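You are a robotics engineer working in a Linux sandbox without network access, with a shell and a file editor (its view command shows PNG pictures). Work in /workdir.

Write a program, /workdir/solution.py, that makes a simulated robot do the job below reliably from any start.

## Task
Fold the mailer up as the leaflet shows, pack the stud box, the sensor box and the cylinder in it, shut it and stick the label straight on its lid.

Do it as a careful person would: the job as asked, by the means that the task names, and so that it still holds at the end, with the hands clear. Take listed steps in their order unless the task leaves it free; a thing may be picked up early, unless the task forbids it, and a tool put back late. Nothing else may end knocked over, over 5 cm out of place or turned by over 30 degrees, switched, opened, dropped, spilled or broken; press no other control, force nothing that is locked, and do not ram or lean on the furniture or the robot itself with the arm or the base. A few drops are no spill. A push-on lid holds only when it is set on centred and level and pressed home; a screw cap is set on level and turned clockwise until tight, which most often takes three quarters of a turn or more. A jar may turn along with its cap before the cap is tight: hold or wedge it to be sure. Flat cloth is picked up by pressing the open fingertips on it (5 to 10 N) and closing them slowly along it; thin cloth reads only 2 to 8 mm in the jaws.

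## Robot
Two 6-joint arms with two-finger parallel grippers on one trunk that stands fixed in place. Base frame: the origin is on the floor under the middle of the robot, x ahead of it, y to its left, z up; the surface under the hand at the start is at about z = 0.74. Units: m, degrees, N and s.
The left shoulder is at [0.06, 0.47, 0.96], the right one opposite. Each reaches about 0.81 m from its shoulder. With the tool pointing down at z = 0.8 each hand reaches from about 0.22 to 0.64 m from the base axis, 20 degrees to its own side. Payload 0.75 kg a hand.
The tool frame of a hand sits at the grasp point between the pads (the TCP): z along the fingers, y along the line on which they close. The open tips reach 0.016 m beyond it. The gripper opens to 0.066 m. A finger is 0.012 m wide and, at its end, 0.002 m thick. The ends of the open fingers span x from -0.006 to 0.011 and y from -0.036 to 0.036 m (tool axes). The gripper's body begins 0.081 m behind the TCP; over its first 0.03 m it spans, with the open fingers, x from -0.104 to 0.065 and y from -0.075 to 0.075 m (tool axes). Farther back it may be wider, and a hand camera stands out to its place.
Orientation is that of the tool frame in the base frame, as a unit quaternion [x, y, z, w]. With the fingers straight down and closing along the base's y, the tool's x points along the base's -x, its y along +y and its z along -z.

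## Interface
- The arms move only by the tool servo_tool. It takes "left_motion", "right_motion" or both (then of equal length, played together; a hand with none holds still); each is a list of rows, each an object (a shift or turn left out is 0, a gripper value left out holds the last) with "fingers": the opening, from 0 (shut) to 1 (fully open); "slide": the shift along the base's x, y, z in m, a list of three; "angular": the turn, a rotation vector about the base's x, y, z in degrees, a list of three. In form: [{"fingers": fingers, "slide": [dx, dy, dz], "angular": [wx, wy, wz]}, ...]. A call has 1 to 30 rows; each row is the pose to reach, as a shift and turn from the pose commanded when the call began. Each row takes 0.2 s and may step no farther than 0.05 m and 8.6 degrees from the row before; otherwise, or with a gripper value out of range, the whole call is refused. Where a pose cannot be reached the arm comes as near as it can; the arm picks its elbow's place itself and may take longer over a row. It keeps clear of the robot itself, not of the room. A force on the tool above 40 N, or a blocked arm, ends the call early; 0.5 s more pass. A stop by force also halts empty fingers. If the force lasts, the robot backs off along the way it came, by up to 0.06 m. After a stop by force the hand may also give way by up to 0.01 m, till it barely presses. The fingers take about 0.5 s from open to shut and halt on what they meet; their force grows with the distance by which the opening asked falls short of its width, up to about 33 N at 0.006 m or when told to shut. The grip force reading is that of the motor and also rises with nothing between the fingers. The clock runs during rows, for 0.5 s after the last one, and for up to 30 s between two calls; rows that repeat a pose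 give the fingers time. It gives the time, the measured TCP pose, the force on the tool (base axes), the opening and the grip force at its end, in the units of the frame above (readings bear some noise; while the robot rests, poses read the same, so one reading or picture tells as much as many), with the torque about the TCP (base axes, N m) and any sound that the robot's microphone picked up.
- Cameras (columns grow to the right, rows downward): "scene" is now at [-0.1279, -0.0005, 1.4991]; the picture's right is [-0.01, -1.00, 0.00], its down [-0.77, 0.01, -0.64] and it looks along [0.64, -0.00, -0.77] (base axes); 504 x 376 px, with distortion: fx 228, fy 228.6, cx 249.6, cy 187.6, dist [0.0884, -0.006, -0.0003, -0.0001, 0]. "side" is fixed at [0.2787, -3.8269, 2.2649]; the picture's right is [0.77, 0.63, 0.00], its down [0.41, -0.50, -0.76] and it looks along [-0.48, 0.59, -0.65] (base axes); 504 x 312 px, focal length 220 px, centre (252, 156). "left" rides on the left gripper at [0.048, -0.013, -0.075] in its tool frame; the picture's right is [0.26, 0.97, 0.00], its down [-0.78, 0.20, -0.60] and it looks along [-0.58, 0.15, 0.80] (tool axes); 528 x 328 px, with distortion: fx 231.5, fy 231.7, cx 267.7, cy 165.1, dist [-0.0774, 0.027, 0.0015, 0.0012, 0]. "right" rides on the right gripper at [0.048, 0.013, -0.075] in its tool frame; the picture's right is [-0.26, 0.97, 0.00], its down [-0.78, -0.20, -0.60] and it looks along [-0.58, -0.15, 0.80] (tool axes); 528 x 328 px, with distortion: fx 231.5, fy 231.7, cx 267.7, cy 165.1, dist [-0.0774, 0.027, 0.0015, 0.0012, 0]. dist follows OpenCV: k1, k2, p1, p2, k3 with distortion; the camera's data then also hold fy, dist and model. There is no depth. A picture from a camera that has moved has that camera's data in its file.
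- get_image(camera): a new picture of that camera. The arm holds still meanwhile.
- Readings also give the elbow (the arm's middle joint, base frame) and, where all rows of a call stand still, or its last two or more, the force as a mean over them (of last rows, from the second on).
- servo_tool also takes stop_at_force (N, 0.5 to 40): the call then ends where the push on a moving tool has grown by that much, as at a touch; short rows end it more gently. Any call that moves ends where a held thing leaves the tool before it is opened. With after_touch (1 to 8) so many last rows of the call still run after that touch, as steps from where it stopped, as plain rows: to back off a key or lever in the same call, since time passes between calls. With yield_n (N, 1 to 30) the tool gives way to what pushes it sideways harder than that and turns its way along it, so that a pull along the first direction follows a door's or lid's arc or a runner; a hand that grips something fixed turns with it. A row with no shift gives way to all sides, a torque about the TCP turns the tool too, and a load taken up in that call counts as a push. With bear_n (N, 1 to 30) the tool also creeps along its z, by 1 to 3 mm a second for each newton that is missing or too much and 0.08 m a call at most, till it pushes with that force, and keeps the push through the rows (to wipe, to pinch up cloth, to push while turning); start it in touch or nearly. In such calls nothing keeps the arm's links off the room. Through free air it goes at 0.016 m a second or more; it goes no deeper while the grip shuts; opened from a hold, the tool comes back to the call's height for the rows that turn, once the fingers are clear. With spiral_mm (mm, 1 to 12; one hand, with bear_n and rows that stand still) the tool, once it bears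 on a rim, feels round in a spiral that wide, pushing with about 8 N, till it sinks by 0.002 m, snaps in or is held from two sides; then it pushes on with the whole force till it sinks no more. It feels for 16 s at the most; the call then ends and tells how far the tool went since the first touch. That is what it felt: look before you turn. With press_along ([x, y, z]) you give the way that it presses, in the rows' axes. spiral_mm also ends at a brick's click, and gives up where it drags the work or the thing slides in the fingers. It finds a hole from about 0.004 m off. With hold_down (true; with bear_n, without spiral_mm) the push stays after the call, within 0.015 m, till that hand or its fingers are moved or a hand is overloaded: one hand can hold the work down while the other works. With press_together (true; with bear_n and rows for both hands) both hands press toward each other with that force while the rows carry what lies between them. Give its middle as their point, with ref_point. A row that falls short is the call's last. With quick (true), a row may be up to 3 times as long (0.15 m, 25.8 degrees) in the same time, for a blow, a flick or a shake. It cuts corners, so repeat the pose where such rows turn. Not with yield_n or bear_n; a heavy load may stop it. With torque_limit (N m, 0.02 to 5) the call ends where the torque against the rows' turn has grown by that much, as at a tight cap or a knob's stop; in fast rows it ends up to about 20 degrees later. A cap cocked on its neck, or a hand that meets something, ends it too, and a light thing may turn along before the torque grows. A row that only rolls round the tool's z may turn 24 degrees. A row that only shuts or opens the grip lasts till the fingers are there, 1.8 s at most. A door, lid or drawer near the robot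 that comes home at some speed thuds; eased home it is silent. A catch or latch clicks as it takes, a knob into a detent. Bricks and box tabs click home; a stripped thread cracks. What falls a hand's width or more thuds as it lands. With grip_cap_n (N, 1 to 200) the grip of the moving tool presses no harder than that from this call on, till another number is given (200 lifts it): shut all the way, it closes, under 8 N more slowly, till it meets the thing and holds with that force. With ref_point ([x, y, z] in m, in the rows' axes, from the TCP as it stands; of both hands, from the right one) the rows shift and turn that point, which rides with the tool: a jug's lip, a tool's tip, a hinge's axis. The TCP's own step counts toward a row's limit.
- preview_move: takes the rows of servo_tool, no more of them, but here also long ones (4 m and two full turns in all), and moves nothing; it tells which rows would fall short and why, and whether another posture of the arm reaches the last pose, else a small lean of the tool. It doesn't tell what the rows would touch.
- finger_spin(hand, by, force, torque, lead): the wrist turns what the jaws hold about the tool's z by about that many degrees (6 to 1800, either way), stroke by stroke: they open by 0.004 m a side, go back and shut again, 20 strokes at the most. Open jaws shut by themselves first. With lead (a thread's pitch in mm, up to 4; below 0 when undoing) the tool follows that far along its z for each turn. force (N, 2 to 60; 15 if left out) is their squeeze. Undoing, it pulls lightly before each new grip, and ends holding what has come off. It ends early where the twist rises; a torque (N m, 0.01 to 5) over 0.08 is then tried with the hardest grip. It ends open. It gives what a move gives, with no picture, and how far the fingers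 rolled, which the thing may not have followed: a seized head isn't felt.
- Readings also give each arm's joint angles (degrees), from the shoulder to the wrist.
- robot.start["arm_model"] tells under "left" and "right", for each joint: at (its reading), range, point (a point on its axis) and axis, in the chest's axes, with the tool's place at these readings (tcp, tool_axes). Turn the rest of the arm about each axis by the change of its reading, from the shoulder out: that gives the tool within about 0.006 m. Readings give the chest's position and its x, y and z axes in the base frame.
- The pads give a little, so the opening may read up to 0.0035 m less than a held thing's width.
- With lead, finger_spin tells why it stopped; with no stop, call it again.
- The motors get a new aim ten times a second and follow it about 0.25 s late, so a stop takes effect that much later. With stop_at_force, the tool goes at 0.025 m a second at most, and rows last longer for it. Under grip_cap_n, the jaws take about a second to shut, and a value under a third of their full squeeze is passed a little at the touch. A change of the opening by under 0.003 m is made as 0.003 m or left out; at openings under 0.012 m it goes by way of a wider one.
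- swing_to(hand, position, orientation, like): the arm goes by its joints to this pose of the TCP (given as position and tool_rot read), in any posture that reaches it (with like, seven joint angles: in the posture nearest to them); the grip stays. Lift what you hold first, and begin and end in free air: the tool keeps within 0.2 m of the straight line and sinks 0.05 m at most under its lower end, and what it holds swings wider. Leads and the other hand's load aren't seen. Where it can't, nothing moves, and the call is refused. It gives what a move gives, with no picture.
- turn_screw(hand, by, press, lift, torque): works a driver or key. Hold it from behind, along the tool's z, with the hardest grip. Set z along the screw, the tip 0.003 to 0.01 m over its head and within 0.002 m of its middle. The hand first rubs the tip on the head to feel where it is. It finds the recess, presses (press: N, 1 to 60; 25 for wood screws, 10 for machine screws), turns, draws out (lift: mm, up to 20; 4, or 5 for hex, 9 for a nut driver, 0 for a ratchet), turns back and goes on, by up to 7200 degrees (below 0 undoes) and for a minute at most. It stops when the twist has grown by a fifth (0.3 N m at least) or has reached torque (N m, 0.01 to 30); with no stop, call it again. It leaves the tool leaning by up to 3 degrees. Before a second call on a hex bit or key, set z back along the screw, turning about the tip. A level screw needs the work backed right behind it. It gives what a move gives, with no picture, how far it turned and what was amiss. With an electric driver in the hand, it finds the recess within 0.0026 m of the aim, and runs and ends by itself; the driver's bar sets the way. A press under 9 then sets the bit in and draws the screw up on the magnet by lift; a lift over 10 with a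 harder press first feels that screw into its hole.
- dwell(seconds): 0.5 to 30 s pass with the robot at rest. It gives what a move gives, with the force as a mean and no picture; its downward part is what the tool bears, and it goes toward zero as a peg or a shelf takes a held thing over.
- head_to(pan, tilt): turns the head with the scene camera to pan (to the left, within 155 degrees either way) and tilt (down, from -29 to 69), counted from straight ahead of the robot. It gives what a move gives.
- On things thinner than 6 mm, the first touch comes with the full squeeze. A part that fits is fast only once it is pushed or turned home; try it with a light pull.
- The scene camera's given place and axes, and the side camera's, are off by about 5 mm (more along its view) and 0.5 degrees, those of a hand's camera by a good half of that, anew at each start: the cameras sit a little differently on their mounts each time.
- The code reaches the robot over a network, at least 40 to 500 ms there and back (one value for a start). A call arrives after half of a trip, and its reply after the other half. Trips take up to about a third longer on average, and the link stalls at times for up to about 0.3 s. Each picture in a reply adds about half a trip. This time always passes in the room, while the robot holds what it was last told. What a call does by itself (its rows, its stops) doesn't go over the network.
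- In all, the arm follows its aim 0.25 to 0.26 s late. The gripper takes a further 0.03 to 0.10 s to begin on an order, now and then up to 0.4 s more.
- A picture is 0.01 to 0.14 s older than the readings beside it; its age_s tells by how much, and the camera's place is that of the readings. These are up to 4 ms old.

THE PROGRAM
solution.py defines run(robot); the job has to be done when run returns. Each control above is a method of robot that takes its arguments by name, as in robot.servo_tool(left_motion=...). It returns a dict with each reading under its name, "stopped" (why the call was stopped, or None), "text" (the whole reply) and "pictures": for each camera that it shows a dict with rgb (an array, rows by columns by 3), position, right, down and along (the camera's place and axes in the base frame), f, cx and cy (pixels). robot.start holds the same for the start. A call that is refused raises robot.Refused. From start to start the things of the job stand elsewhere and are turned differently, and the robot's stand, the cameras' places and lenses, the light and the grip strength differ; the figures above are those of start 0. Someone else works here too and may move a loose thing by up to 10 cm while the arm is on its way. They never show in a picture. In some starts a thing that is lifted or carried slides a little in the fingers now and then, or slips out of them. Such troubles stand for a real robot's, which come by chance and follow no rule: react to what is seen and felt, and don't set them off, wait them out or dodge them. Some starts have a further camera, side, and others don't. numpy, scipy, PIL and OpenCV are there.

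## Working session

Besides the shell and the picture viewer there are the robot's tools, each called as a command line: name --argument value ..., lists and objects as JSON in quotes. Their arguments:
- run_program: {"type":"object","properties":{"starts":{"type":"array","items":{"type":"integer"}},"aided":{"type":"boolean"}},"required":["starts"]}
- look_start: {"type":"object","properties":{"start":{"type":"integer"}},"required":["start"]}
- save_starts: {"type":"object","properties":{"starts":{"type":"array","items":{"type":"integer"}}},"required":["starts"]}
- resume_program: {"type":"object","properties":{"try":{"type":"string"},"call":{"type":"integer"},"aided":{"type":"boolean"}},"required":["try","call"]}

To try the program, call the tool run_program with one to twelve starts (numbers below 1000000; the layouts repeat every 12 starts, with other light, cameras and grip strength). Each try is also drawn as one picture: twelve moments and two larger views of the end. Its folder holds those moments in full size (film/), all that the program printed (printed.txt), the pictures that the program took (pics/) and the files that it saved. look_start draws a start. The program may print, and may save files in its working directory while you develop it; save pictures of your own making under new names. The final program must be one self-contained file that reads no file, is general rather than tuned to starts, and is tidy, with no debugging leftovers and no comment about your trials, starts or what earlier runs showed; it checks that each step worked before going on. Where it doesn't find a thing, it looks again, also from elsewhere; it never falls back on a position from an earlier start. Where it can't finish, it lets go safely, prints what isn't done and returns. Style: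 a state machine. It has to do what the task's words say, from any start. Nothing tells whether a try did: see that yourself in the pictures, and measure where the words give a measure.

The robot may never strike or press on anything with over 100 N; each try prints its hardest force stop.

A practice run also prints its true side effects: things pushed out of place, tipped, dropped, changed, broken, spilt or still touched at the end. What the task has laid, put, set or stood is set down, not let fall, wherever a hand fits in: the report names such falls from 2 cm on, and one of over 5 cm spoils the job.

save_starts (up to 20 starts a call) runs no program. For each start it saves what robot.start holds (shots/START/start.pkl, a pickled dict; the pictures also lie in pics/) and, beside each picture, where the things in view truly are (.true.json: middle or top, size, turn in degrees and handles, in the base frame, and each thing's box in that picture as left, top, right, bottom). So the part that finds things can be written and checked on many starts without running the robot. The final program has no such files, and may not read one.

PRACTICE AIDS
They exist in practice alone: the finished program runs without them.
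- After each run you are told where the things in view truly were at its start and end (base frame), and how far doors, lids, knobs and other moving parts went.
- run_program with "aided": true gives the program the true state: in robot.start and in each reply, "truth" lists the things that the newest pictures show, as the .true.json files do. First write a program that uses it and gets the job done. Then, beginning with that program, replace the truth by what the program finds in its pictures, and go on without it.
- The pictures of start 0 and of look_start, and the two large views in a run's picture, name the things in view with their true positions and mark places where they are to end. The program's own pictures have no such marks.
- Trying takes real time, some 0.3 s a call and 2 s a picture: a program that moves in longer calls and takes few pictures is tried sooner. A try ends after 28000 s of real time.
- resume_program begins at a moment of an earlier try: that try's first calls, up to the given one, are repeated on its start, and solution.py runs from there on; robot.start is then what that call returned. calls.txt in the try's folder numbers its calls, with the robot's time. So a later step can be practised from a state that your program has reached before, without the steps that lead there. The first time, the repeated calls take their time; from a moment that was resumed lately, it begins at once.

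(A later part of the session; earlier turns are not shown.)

```bash
cd /workdir && ls -la . src dev runs
```

```text
.:
total 84
drwxr-xr-x  8 agent agent  4096 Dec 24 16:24 .
drwxr-xr-x 22 root  root   4096 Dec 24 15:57 ..
-rwxr-xr-x  1 agent agent   137 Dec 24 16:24 build.sh
drwxr-xr-x  2 agent agent  4096 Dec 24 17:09 dev
-rw-r--r--  1 agent agent   656 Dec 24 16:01 mont.py
drwxr-xr-x  2 agent agent  4096 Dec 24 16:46 pics
drwxr-xr-x 20 agent agent  4096 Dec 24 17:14 runs
drwxr-xr-x 34 agent agent  4096 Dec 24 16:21 shots
-rw-r--r--  1 agent agent 37411 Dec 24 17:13 solution.py
drwxr-xr-x  2 agent agent  4096 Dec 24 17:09 src
drwxr-xr-x  3 agent agent  4096 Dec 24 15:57 start0

dev:
total 44
drwxr-xr-x 2 agent agent 4096 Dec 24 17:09 .
drwxr-xr-x 8 agent agent 4096 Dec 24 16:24 ..
-rw-r--r-- 1 agent agent 3552 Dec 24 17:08 clear.py
-rw-r--r-- 1 agent agent 1215 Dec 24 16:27 e1.py
-rw-r--r-- 1 agent agent 1649 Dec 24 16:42 e2.py
-rw-r--r-- 1 agent agent 1997 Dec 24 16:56 e3.py
-rw-r--r-- 1 agent agent 2086 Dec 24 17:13 e4.py
-rw-r--r-- 1 agent agent 2888 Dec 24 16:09 flat.py
-rw-r--r-- 1 agent agent 2831 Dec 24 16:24 harness.py
-rw-r--r-- 1 agent agent 2224 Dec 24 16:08 kin.py
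-rw-r--r-- 1 agent agent  438 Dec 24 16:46 lib.py

runs:
total 80
drwxr-xr-x 20 agent agent 4096 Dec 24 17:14 .
drwxr-xr-x  8 agent agent 4096 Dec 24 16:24 ..
drwxr-xr-x  4 agent agent 4096 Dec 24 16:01 002_start0
drwxr-xr-x  4 agent agent 4096 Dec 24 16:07 003_start0
drwxr-xr-x  4 agent agent 4096 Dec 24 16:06 003_start11
drwxr-xr-x  4 agent agent 4096 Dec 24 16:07 003_start2
drwxr-xr-x  4 agent agent 4096 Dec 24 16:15 004_start11
drwxr-xr-x  4 agent agent 4096 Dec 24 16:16 004_start2
drwxr-xr-x  4 agent agent 4096 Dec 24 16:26 006_start2
drwxr-xr-x  4 agent agent 4096 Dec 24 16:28 007_start2
drwxr-xr-x  4 agent agent 4096 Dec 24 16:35 008_start2
drwxr-xr-x  4 agent agent 4096 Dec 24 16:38 009_start2
drwxr-xr-x  4 agent agent 4096 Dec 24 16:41 010_start2
drwxr-xr-x  4 agent agent 4096 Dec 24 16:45 011_start2
drwxr-xr-x  4 agent agent 4096 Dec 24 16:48 012_start2
drwxr-xr-x  3 agent agent 4096 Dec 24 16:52 013_start2
drwxr-xr-x  4 agent agent 4096 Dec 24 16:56 014_start2
drwxr-xr-x  4 agent agent 4096 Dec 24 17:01 015_start2
drwxr-xr-x  4 agent agent 4096 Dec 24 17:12 016_start2
drwxr-xr-x  4 agent agent 4096 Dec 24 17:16 017_start2

src:
total 52
drwxr-xr-x 2 agent agent  4096 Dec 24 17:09 .
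drwxr-xr-x 8 agent agent  4096 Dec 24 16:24 ..
-rw-r--r-- 1 agent agent  2576 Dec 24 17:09 10_base.py
-rw-r--r-- 1 agent agent 11802 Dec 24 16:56 20_arm.py
-rw-r--r-- 1 agent agent  2473 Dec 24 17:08 25_box.py
-rw-r--r-- 1 agent agent 12966 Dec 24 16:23 30_view.py
-rw-r--r-- 1 agent agent   682 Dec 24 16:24 40_survey.py
-rw-r--r-- 1 agent agent  1995 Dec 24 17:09 60_fold.py
```

```bash
cd /workdir && cat src/10_base.py src/20_arm.py src/25_box.py
```

```text
import numpy as np
import cv2
from scipy.ndimage import map_coordinates
from scipy.optimize import least_squares
from scipy.spatial.transform import Rotation

SIDES = ('left', 'right')
SIGN = {'left': 1, 'right': -1}
MM = 0.001
TABLE = 0.74                                  # height of the bench top
DOWN = np.diag([-1.0, 1.0, -1.0])             # tool axes with the fingers straight down
TIP = np.array([3.3, 0.0, 16.0]) * MM         # middle of the fingertips in the tool frame
FULL_OPENING = 0.066


class Trouble(Exception):
    """A step that cannot be finished."""


def rot(axis, degrees):
    return spin(np.radians(degrees) * np.eye(3)['xyz'.index(axis)])


def spin(vector):
    return cv2.Rodrigues(np.asarray(vector, float))[0]


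def unspin(matrix):
    return Rotation.from_matrix(matrix).as_rotvec()


def unit(v):
    v = np.asarray(v, float)
    return v / (np.linalg.norm(v, axis=-1, keepdims=True) + 1e-12)


def wrap(degrees, period=360):
    return (degrees + period / 2) % period - period / 2


def attitude(yaw, lean_x=0.0, lean_y=0.0):
    """Tool axes: fingers down, turned by yaw, the wrist leaning toward +x and +y (degrees)."""
    return spin(np.radians([-lean_y, lean_x, 0.0])) @ rot('z', yaw) @ DOWN


def pointing(along, camera_side):
    """Tool axes with the fingers along one direction and the hand camera toward another."""
    z = unit(along)
    y = unit(np.cross(z, camera_side))
    return np.array([np.cross(y, z), y, z]).T


def polar(centre, outward, radius, degrees):
    """A point on an upright circle; the angle counts upward from the level direction outward."""
    a = np.radians(degrees)
    return np.asarray(centre, float) + radius * (np.cos(a) * np.r_[outward, 0] + [0, 0, np.sin(a)])


class Place:
    """A frame on the bench top. Its own coordinates are in mm."""

    def __init__(self, x, y, angle):
        self.x, self.y, self.angle = x, y, angle
        self.origin, self.R = np.array([x, y, TABLE]), rot('z', angle)

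    def world(self, local):
        return np.asarray(local, float) * MM @ self.R.T + self.origin

    def local(self, world):
        return (np.asarray(world) - self.origin) @ self.R / MM

    def pose(self, point, axes, at=TIP):
        """The TCP pose that puts the tool's point `at` on a local point, with local tool axes."""
        R = self.R @ axes
        return self.world(point) - R @ at, R

    def shifted(self, dx, dy, turn):
        return Place(self.x + dx, self.y + dy, self.angle + turn)

    def __repr__(self):
        return '(%.4f, %.4f, %.1f)' % (self.x, self.y, self.angle)


# ---------------------------------------------------------------- arms

CAMERA_AT = {'left': np.array([48.0, -13.0, -75.0]) * MM, 'right': np.array([48.0, 13.0, -75.0]) * MM}
CAMERA_AXES = {'left': Rotation.from_matrix([[0.2555, -0.7753, -0.5776], [0.9668, 0.2052, 0.1521],
                                             [0.0, -0.5973, 0.802]]).as_matrix()}
CAMERA_AXES['right'] = np.diag([1, -1, 1]) @ CAMERA_AXES['left'] @ np.diag([-1, 1, 1])
JOINTS = [0, 1, 3, 4, 5, 6]
# Joint behaviour in radians; the terms "per lever" scale with the hand's lever arm about the joint.
STICTION = np.radians([0.18, 0.40, 0.42, 0.17, 0.25, 0.20])
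STICTION_PER_LEVER = np.radians([0, 1.4, 0, 0, 0, 0])
SAG_PER_LEVER = np.radians([0, 2.9, 1.1, 1.0, 1.0, 0])
FLEX_PER_LEVER = np.radians([0, 0.2, 1.7, 1.0, 0, 0])
STIFFNESS = np.array([43.0, 250.0, 227.0, 10.35, 37.0, 10.4])     # N m per radian
REVERSAL = np.radians([0.06, 0.08, 0.10, 0.15, 0.15, 0.2])


class Arm:
    """One arm: its kinematics, its calibration and what it was last told."""

    def __init__(self, start, side):
        model = start['arm_model'][side]
        chest = np.array(start['chest position'])
        self.side = side
        self.zero = np.radians(np.array(model['at'])[JOINTS])
        self.limits = np.radians(np.array(model['range'])[JOINTS])
        self.points = np.array(model['point'])[JOINTS] + chest
        self.axes = unit(np.array(model['axis'])[JOINTS])
        self.tcp = np.array(model['tcp']) + chest
        self.tool = Rotation.from_matrix(np.array(model['tool_axes']).T).as_matrix()
        self.cal = np.zeros(15)               # joint offsets, camera shift, camera turn, base shift
        self.read(start)
        self.goal = self.q.copy()             # motor angles that are wanted
        self.slack = np.zeros(6)              # -1..1: the side on which each joint's friction is taken up
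        self.sent = self.chain(self.aim(self.goal, self.slack))[:2]

    def read(self, reply):
        side = self.side
        q = np.radians(np.array(reply[side + '_joint angles'])[JOINTS])
        self.q = self.solve(np.array(reply[side + '_position']),
                            Rotation.from_quat(reply[side + '_tool_rot']).as_matrix(), q, true=False)[0]
        self.width = reply[side + '_grip_width']
        self.force = np.array(reply[side + '_contact_force'])

    def chain(self, q):
        """TCP position, tool axes and Jacobian of the ideal arm."""
        R, t, axes, points = np.eye(3), np.zeros(3), [], []
        for axis, point, turn in zip(self.axes, self.points, q - self.zero):
            axes.append(R @ axis)
            points.append(R @ point + t)
            step = spin(axis * turn)
            t = t + R @ (point - step @ point)
            R = R @ step
        p, axes = R @ self.tcp + t, np.array(axes)
        return p, R @ self.tool, np.vstack([np.cross(axes, p - np.array(points)).T, axes.T])

    def levers(self, q):
        _, R, J = self.chain(q)
        return -(J[:3] + np.cross(J[3:].T, -0.12 * R[:, 2]).T)[2]

    def pose(self, q=None, cal=None):
        """The true TCP pose at given motor angles (by default, where the arm is)."""
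        q = self.q if q is None else q
        cal = self.cal if cal is None else cal
        p, R, _ = self.chain(q + cal[:6] - FLEX_PER_LEVER * self.levers(q))
        return p + cal[12:15], R

    def camera(self, q=None, cal=None):
        cal = self.cal if cal is None else cal
        p, R = self.pose(q, cal)
        return p + R @ (CAMERA_AT[self.side] + cal[6:9]), R @ CAMERA_AXES[self.side] @ spin(cal[9:12])

    def tip(self, at=TIP):
        p, R = self.pose()
        return p + R @ at

    def solve(self, p, R, q, true=True):
        """Motor angles for a pose, and whether the arm can take them."""
        if true:
            p, q = p - self.cal[12:15], q + self.cal[:6]
        for _ in range(40):
            p0, R0, J = self.chain(q)
            error = np.r_[p - p0, unspin(R @ R0.T)]
            if np.abs(error).max() < 1e-5:
                break
            step = np.linalg.solve(J.T @ J + 1e-6 * np.eye(6), J.T @ error)
            q = q + step * min(1.0, 0.3 / np.abs(step).max())
        if true:
            q = q - self.cal[:6] + FLEX_PER_LEVER * self.levers(q - self.cal[:6])
        inside = np.all(q > self.limits[:, 0] + 0.05) and np.all(q < self.limits[:, 1] - 0.05)
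        return q, bool(np.abs(error).max() < 1e-3 and inside and q[2] > np.radians(22))

    def natural(self, p, R):
        """A first guess of the motor angles for a pose: elbow up, forearm rolled as little as it can be."""
        wrist = p - 0.2 * R[:, 2] - self.points[1]
        heading = np.arctan2(wrist[1], wrist[0])
        q = np.array([heading * np.sign(self.axes[0][2]), 0.3, 1.7, 0.0, 0.0, 0.0])
        for _ in range(12):
            at, axes, J = self.chain(q)
            J = J[:3, :3] + np.cross(J[3:, :3].T, -0.2 * axes[:, 2]).T
            q[:3] += np.clip(np.linalg.lstsq(J, wrist + self.points[1] - at + 0.2 * axes[:, 2], rcond=1e-3)[0], -0.4, 0.4)
        _, axes, J = self.chain(q)
        along, across = J[3:, 3], J[3:, 4]
        forward = along * np.sign(along @ axes[:, 2])
        bend = np.cross(forward, R[:, 2])
        q[3] = np.arctan2(np.cross(across, bend) @ along, across @ bend)
        q[4] = np.arctan2(np.linalg.norm(bend), forward @ R[:, 2])
        _, axes, J = self.chain(q)
        q[5] = np.arctan2(np.cross(axes[:, 0], R[:, 0]) @ J[3:, 5], axes[:, 0] @ R[:, 0])
        return q

    def aim(self, q, slack):
        """The motor command that brings the joints to q against sag and friction."""
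        levers = self.levers(q)
        return q - SAG_PER_LEVER * levers + slack * (STICTION + STICTION_PER_LEVER * np.abs(levers))

    def advance(self, q):
        """Takes q as the next goal and gives the pose to command for it."""
        self.slack = np.clip(self.slack + (q - self.goal) / REVERSAL, -1, 1)
        self.goal = q
        return self.chain(self.aim(q, self.slack))[:2]

    def rebase(self):
        """In free air: takes the measured angles as the ones that the present command leads to."""
        self.goal = self.q.copy()
        self.sent = self.chain(self.aim(self.q, self.slack))[:2]

    def miss(self):
        """How far the fingertips are from their goal, as a vector."""
        p, R = self.pose(self.goal)
        return self.tip() - p - R @ TIP


class Hands:
    """Moves both arms along paths of true TCP poses."""

    def __init__(self, robot):
        self.robot = robot
        self.arms = {side: Arm(robot.start, side) for side in SIDES}
        self.reply = robot.start
        self.heard = ''

    def __getitem__(self, side):
        return self.arms[side]

    def take(self, reply):
        self.reply = reply
        self.heard += ' '.join(line for line in reply['text'].split('\n') if 'click' in line)
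        for arm in self.arms.values():
            arm.read(reply)

    def trace(self, side, poses, speed):
        """Motor angles, one set a row, along straight lines through the poses."""
        arm = self.arms[side]
        q, (p0, R0), rows = arm.goal, arm.pose(arm.goal), []
        for p, R in poses:
            turn, a, b = unspin(R @ R0.T), p0 + R0 @ TIP, p + R @ TIP
            n = int(max(np.linalg.norm(b - a) / (0.2 * speed), np.degrees(np.linalg.norm(turn)) / 5.5)) + 1
            for f in np.arange(1, n + 1) / n:
                Rf = spin(turn * f) @ R0
                q, fine = arm.solve(a + (b - a) * f - Rf @ TIP, Rf, q)
                if not fine:
                    raise Trouble('the %s hand cannot reach %s' % (side, np.round(p, 3)))
                rows.append(q)
            p0, R0 = p, R
        return rows

    def move(self, paths, speed=0.12, fingers=None, **options):
        """paths: for each moving hand its poses. fingers: for each hand the opening in m."""
        self.play({side: self.trace(side, poses, speed) for side, poses in paths.items()}, fingers, **options)

    def play(self, plans, fingers=None, **options):
        fingers = fingers or {}
        plans = {**{side: [self.arms[side].goal] for side in fingers}, **plans}
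        count = max(map(len, plans.values()))
        aims = {side: [self.arms[side].advance(plan[int(np.ceil((i + 1) * len(plan) / count)) - 1])
                       for i in range(count)] for side, plan in plans.items()}
        steps, last = [], {side: self.arms[side].sent for side in plans}
        for i in range(count):
            parts = max(int(max(np.linalg.norm(aims[s][i][0] - last[s][0]) / 0.045,
                                np.linalg.norm(unspin(aims[s][i][1] @ last[s][1].T)) / 0.14)) + 1 for s in plans)
            for f in np.arange(1, parts + 1) / parts:
                steps.append({s: (last[s][0] + f * (aims[s][i][0] - last[s][0]),
                                  spin(f * unspin(aims[s][i][1] @ last[s][1].T)) @ last[s][1]) for s in plans})
            last = steps[-1]
        steps.append(last)
        for first in range(0, len(steps), 30):
            call = {}
            for side in plans:
                arm = self.arms[side]
                p0, R0 = arm.sent
                rows = [{'slide': (step[side][0] - p0).tolist(),
                         'angular': np.degrees(unspin(step[side][1] @ R0.T)).tolist()}
                        for step in steps[first:first + 30]]
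                if side in fingers and first == 0:
                    rows[0]['fingers'] = float(np.clip(fingers[side] / FULL_OPENING, 0, 1))
                call[side + '_motion'] = rows
                arm.sent = steps[first:first + 30][-1][side]
            self.take(self.robot.servo_tool(**call, **options))
            if self.reply['stopped'] or 'approached as far' in self.reply['text']:
                for side in plans:
                    self.arms[side].slack[:] = 0
                    self.arms[side].rebase()
                raise Trouble('a move was cut short: %s' % (self.reply["stopped"] or "out of reach"))

    def go(self, side, *poses, speed=0.12, fingers=None, **options):
        self.move({side: poses}, speed, None if fingers is None else {side: fingers}, **options)

    def swing(self, poses, fingers=None):
        """Goes by the joints to one pose for each hand; for long ways through free air."""
        plans = {}
        for side, (p, R) in poses.items():
            arm = self.arms[side]
            q, fine = arm.solve(p, R, arm.natural(p, R))
            if not fine:
                raise Trouble('the %s hand cannot reach %s' % (side, np.round(p, 3)))
            n = int(max(np.abs(q - arm.goal) / np.radians([4, 4, 6, 7, 7, 7]))) + 1
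            plans[side] = [arm.goal + (q - arm.goal) * f for f in np.arange(1, n + 1) / n]
        self.play(plans, fingers)

    def settle(self, side, within=1.2 * MM, tries=3):
        """In free air: corrects the arm till its fingertips are on their goal."""
        arm = self.arms[side]
        goal = arm.goal
        for _ in range(tries):
            if np.linalg.norm(arm.miss()) < within:
                break
            arm.rebase()
            self.play({side: [goal]})
        arm.rebase()

    def press(self, side, force, rows=3):
        """From a pose that just touches: bears on the work with a force (base axes), without sliding."""
        arm = self.arms[side]
        _, R, J = arm.chain(arm.goal)
        bend = (J[:3] + np.cross(J[3:].T, R @ TIP).T).T @ force / STIFFNESS
        self.play({side: [arm.goal + bend * f for f in np.arange(1, rows + 1) / rows]})

    def grip(self, side, width, **options):
        self.play({side: [self.arms[side].goal] * 3}, {side: width}, **options)

    def shoot(self, camera):
        picture = self.robot.get_image(camera=camera)['pictures'][camera]
        return View(picture, self.arms.get(camera))


# ---------------------------------------------------------------- the mailer

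def mirrored(half):
    return list(half) + [(x, -y) for x, y in half[::-1]]


def panel_table():
    """For each panel: its parent, a point on its crease, the crease's axis, and its outline on the flat blank."""
    panels = {'floor': (None, (0, 0), (0, 0), mirrored([(-56.5, 98.2), (56.5, 98.2)])),
              'front': ('floor', (-56.5, 0), (0, 1), mirrored([(-56.5, 95), (-119.5, 95)])),
              'back': ('floor', (56.5, 0), (0, -1), mirrored([(56.5, 95), (119.5, 95)])),
              'lid': ('back', (119.5, 0), (0, -1), mirrored([(119.5, 87), (229.5, 87)])),
              'flap': ('lid', (229.5, 0), (0, -1), mirrored([(229.5, 83), (270, 83), (283, 77), (288.7, 64)]))}
    ear = [(60, 95), (60, 147.5), (103, 147.5), (117, 122), (117, 95)]
    for side, s in SIGN.items():
        for name, parent, outline in (
                ('outer', 'floor', [(-58, 98.2), (-58, 161.3), (58, 161.3), (58, 98.2)]),
                ('top', side + ' outer', [(-55, 161.3), (-55, 168.1), (55, 168.1), (55, 161.3)]),
                ('inner', side + ' top', [(-54.5, 168.1), (-52.5, 230), (52.5, 230), (54.5, 168.1)]),
                ('front ear', 'front', [(-x, y) for x, y in ear]),
                ('back ear', 'back', ear),
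                ('wing', 'lid', [(121, 87), (127, 103.5), (136.5, 117.5), (150, 130.5), (169, 141), (204.5, 141),
                                 (223.5, 87)])):
            panels[side + ' ' + name] = (parent, (0, s * outline[0][1]), (s, 0), [(x, s * y) for x, y in outline])
    return panels


PANELS = panel_table()
CARD = 3.0                                    # thickness of the card in mm; the creases lie in its middle


def panel_frames(folds):
    """For each panel the turn and shift that take its points on the flat blank to where they are folded to."""
    frames = {'floor': (np.eye(3), np.zeros(3))}
    for name, (parent, point, axis, _) in PANELS.items():
        if parent:
            R, t = frames[parent]
            turn, point = spin(np.radians(folds.get(name, 0.0)) * np.r_[axis, 0]), np.r_[point, CARD / 2]
            frames[name] = (R @ turn, R @ (point - turn @ point) + t)
    return frames


def on_panel(name, folds, x, y, lift=0.0):
    """Where a point of the flat blank is once folded; lift counts from the middle of the card to its upper face."""
    R, t = panel_frames(folds)[name]
    return R @ [x, y, CARD / 2 + lift] + t
```

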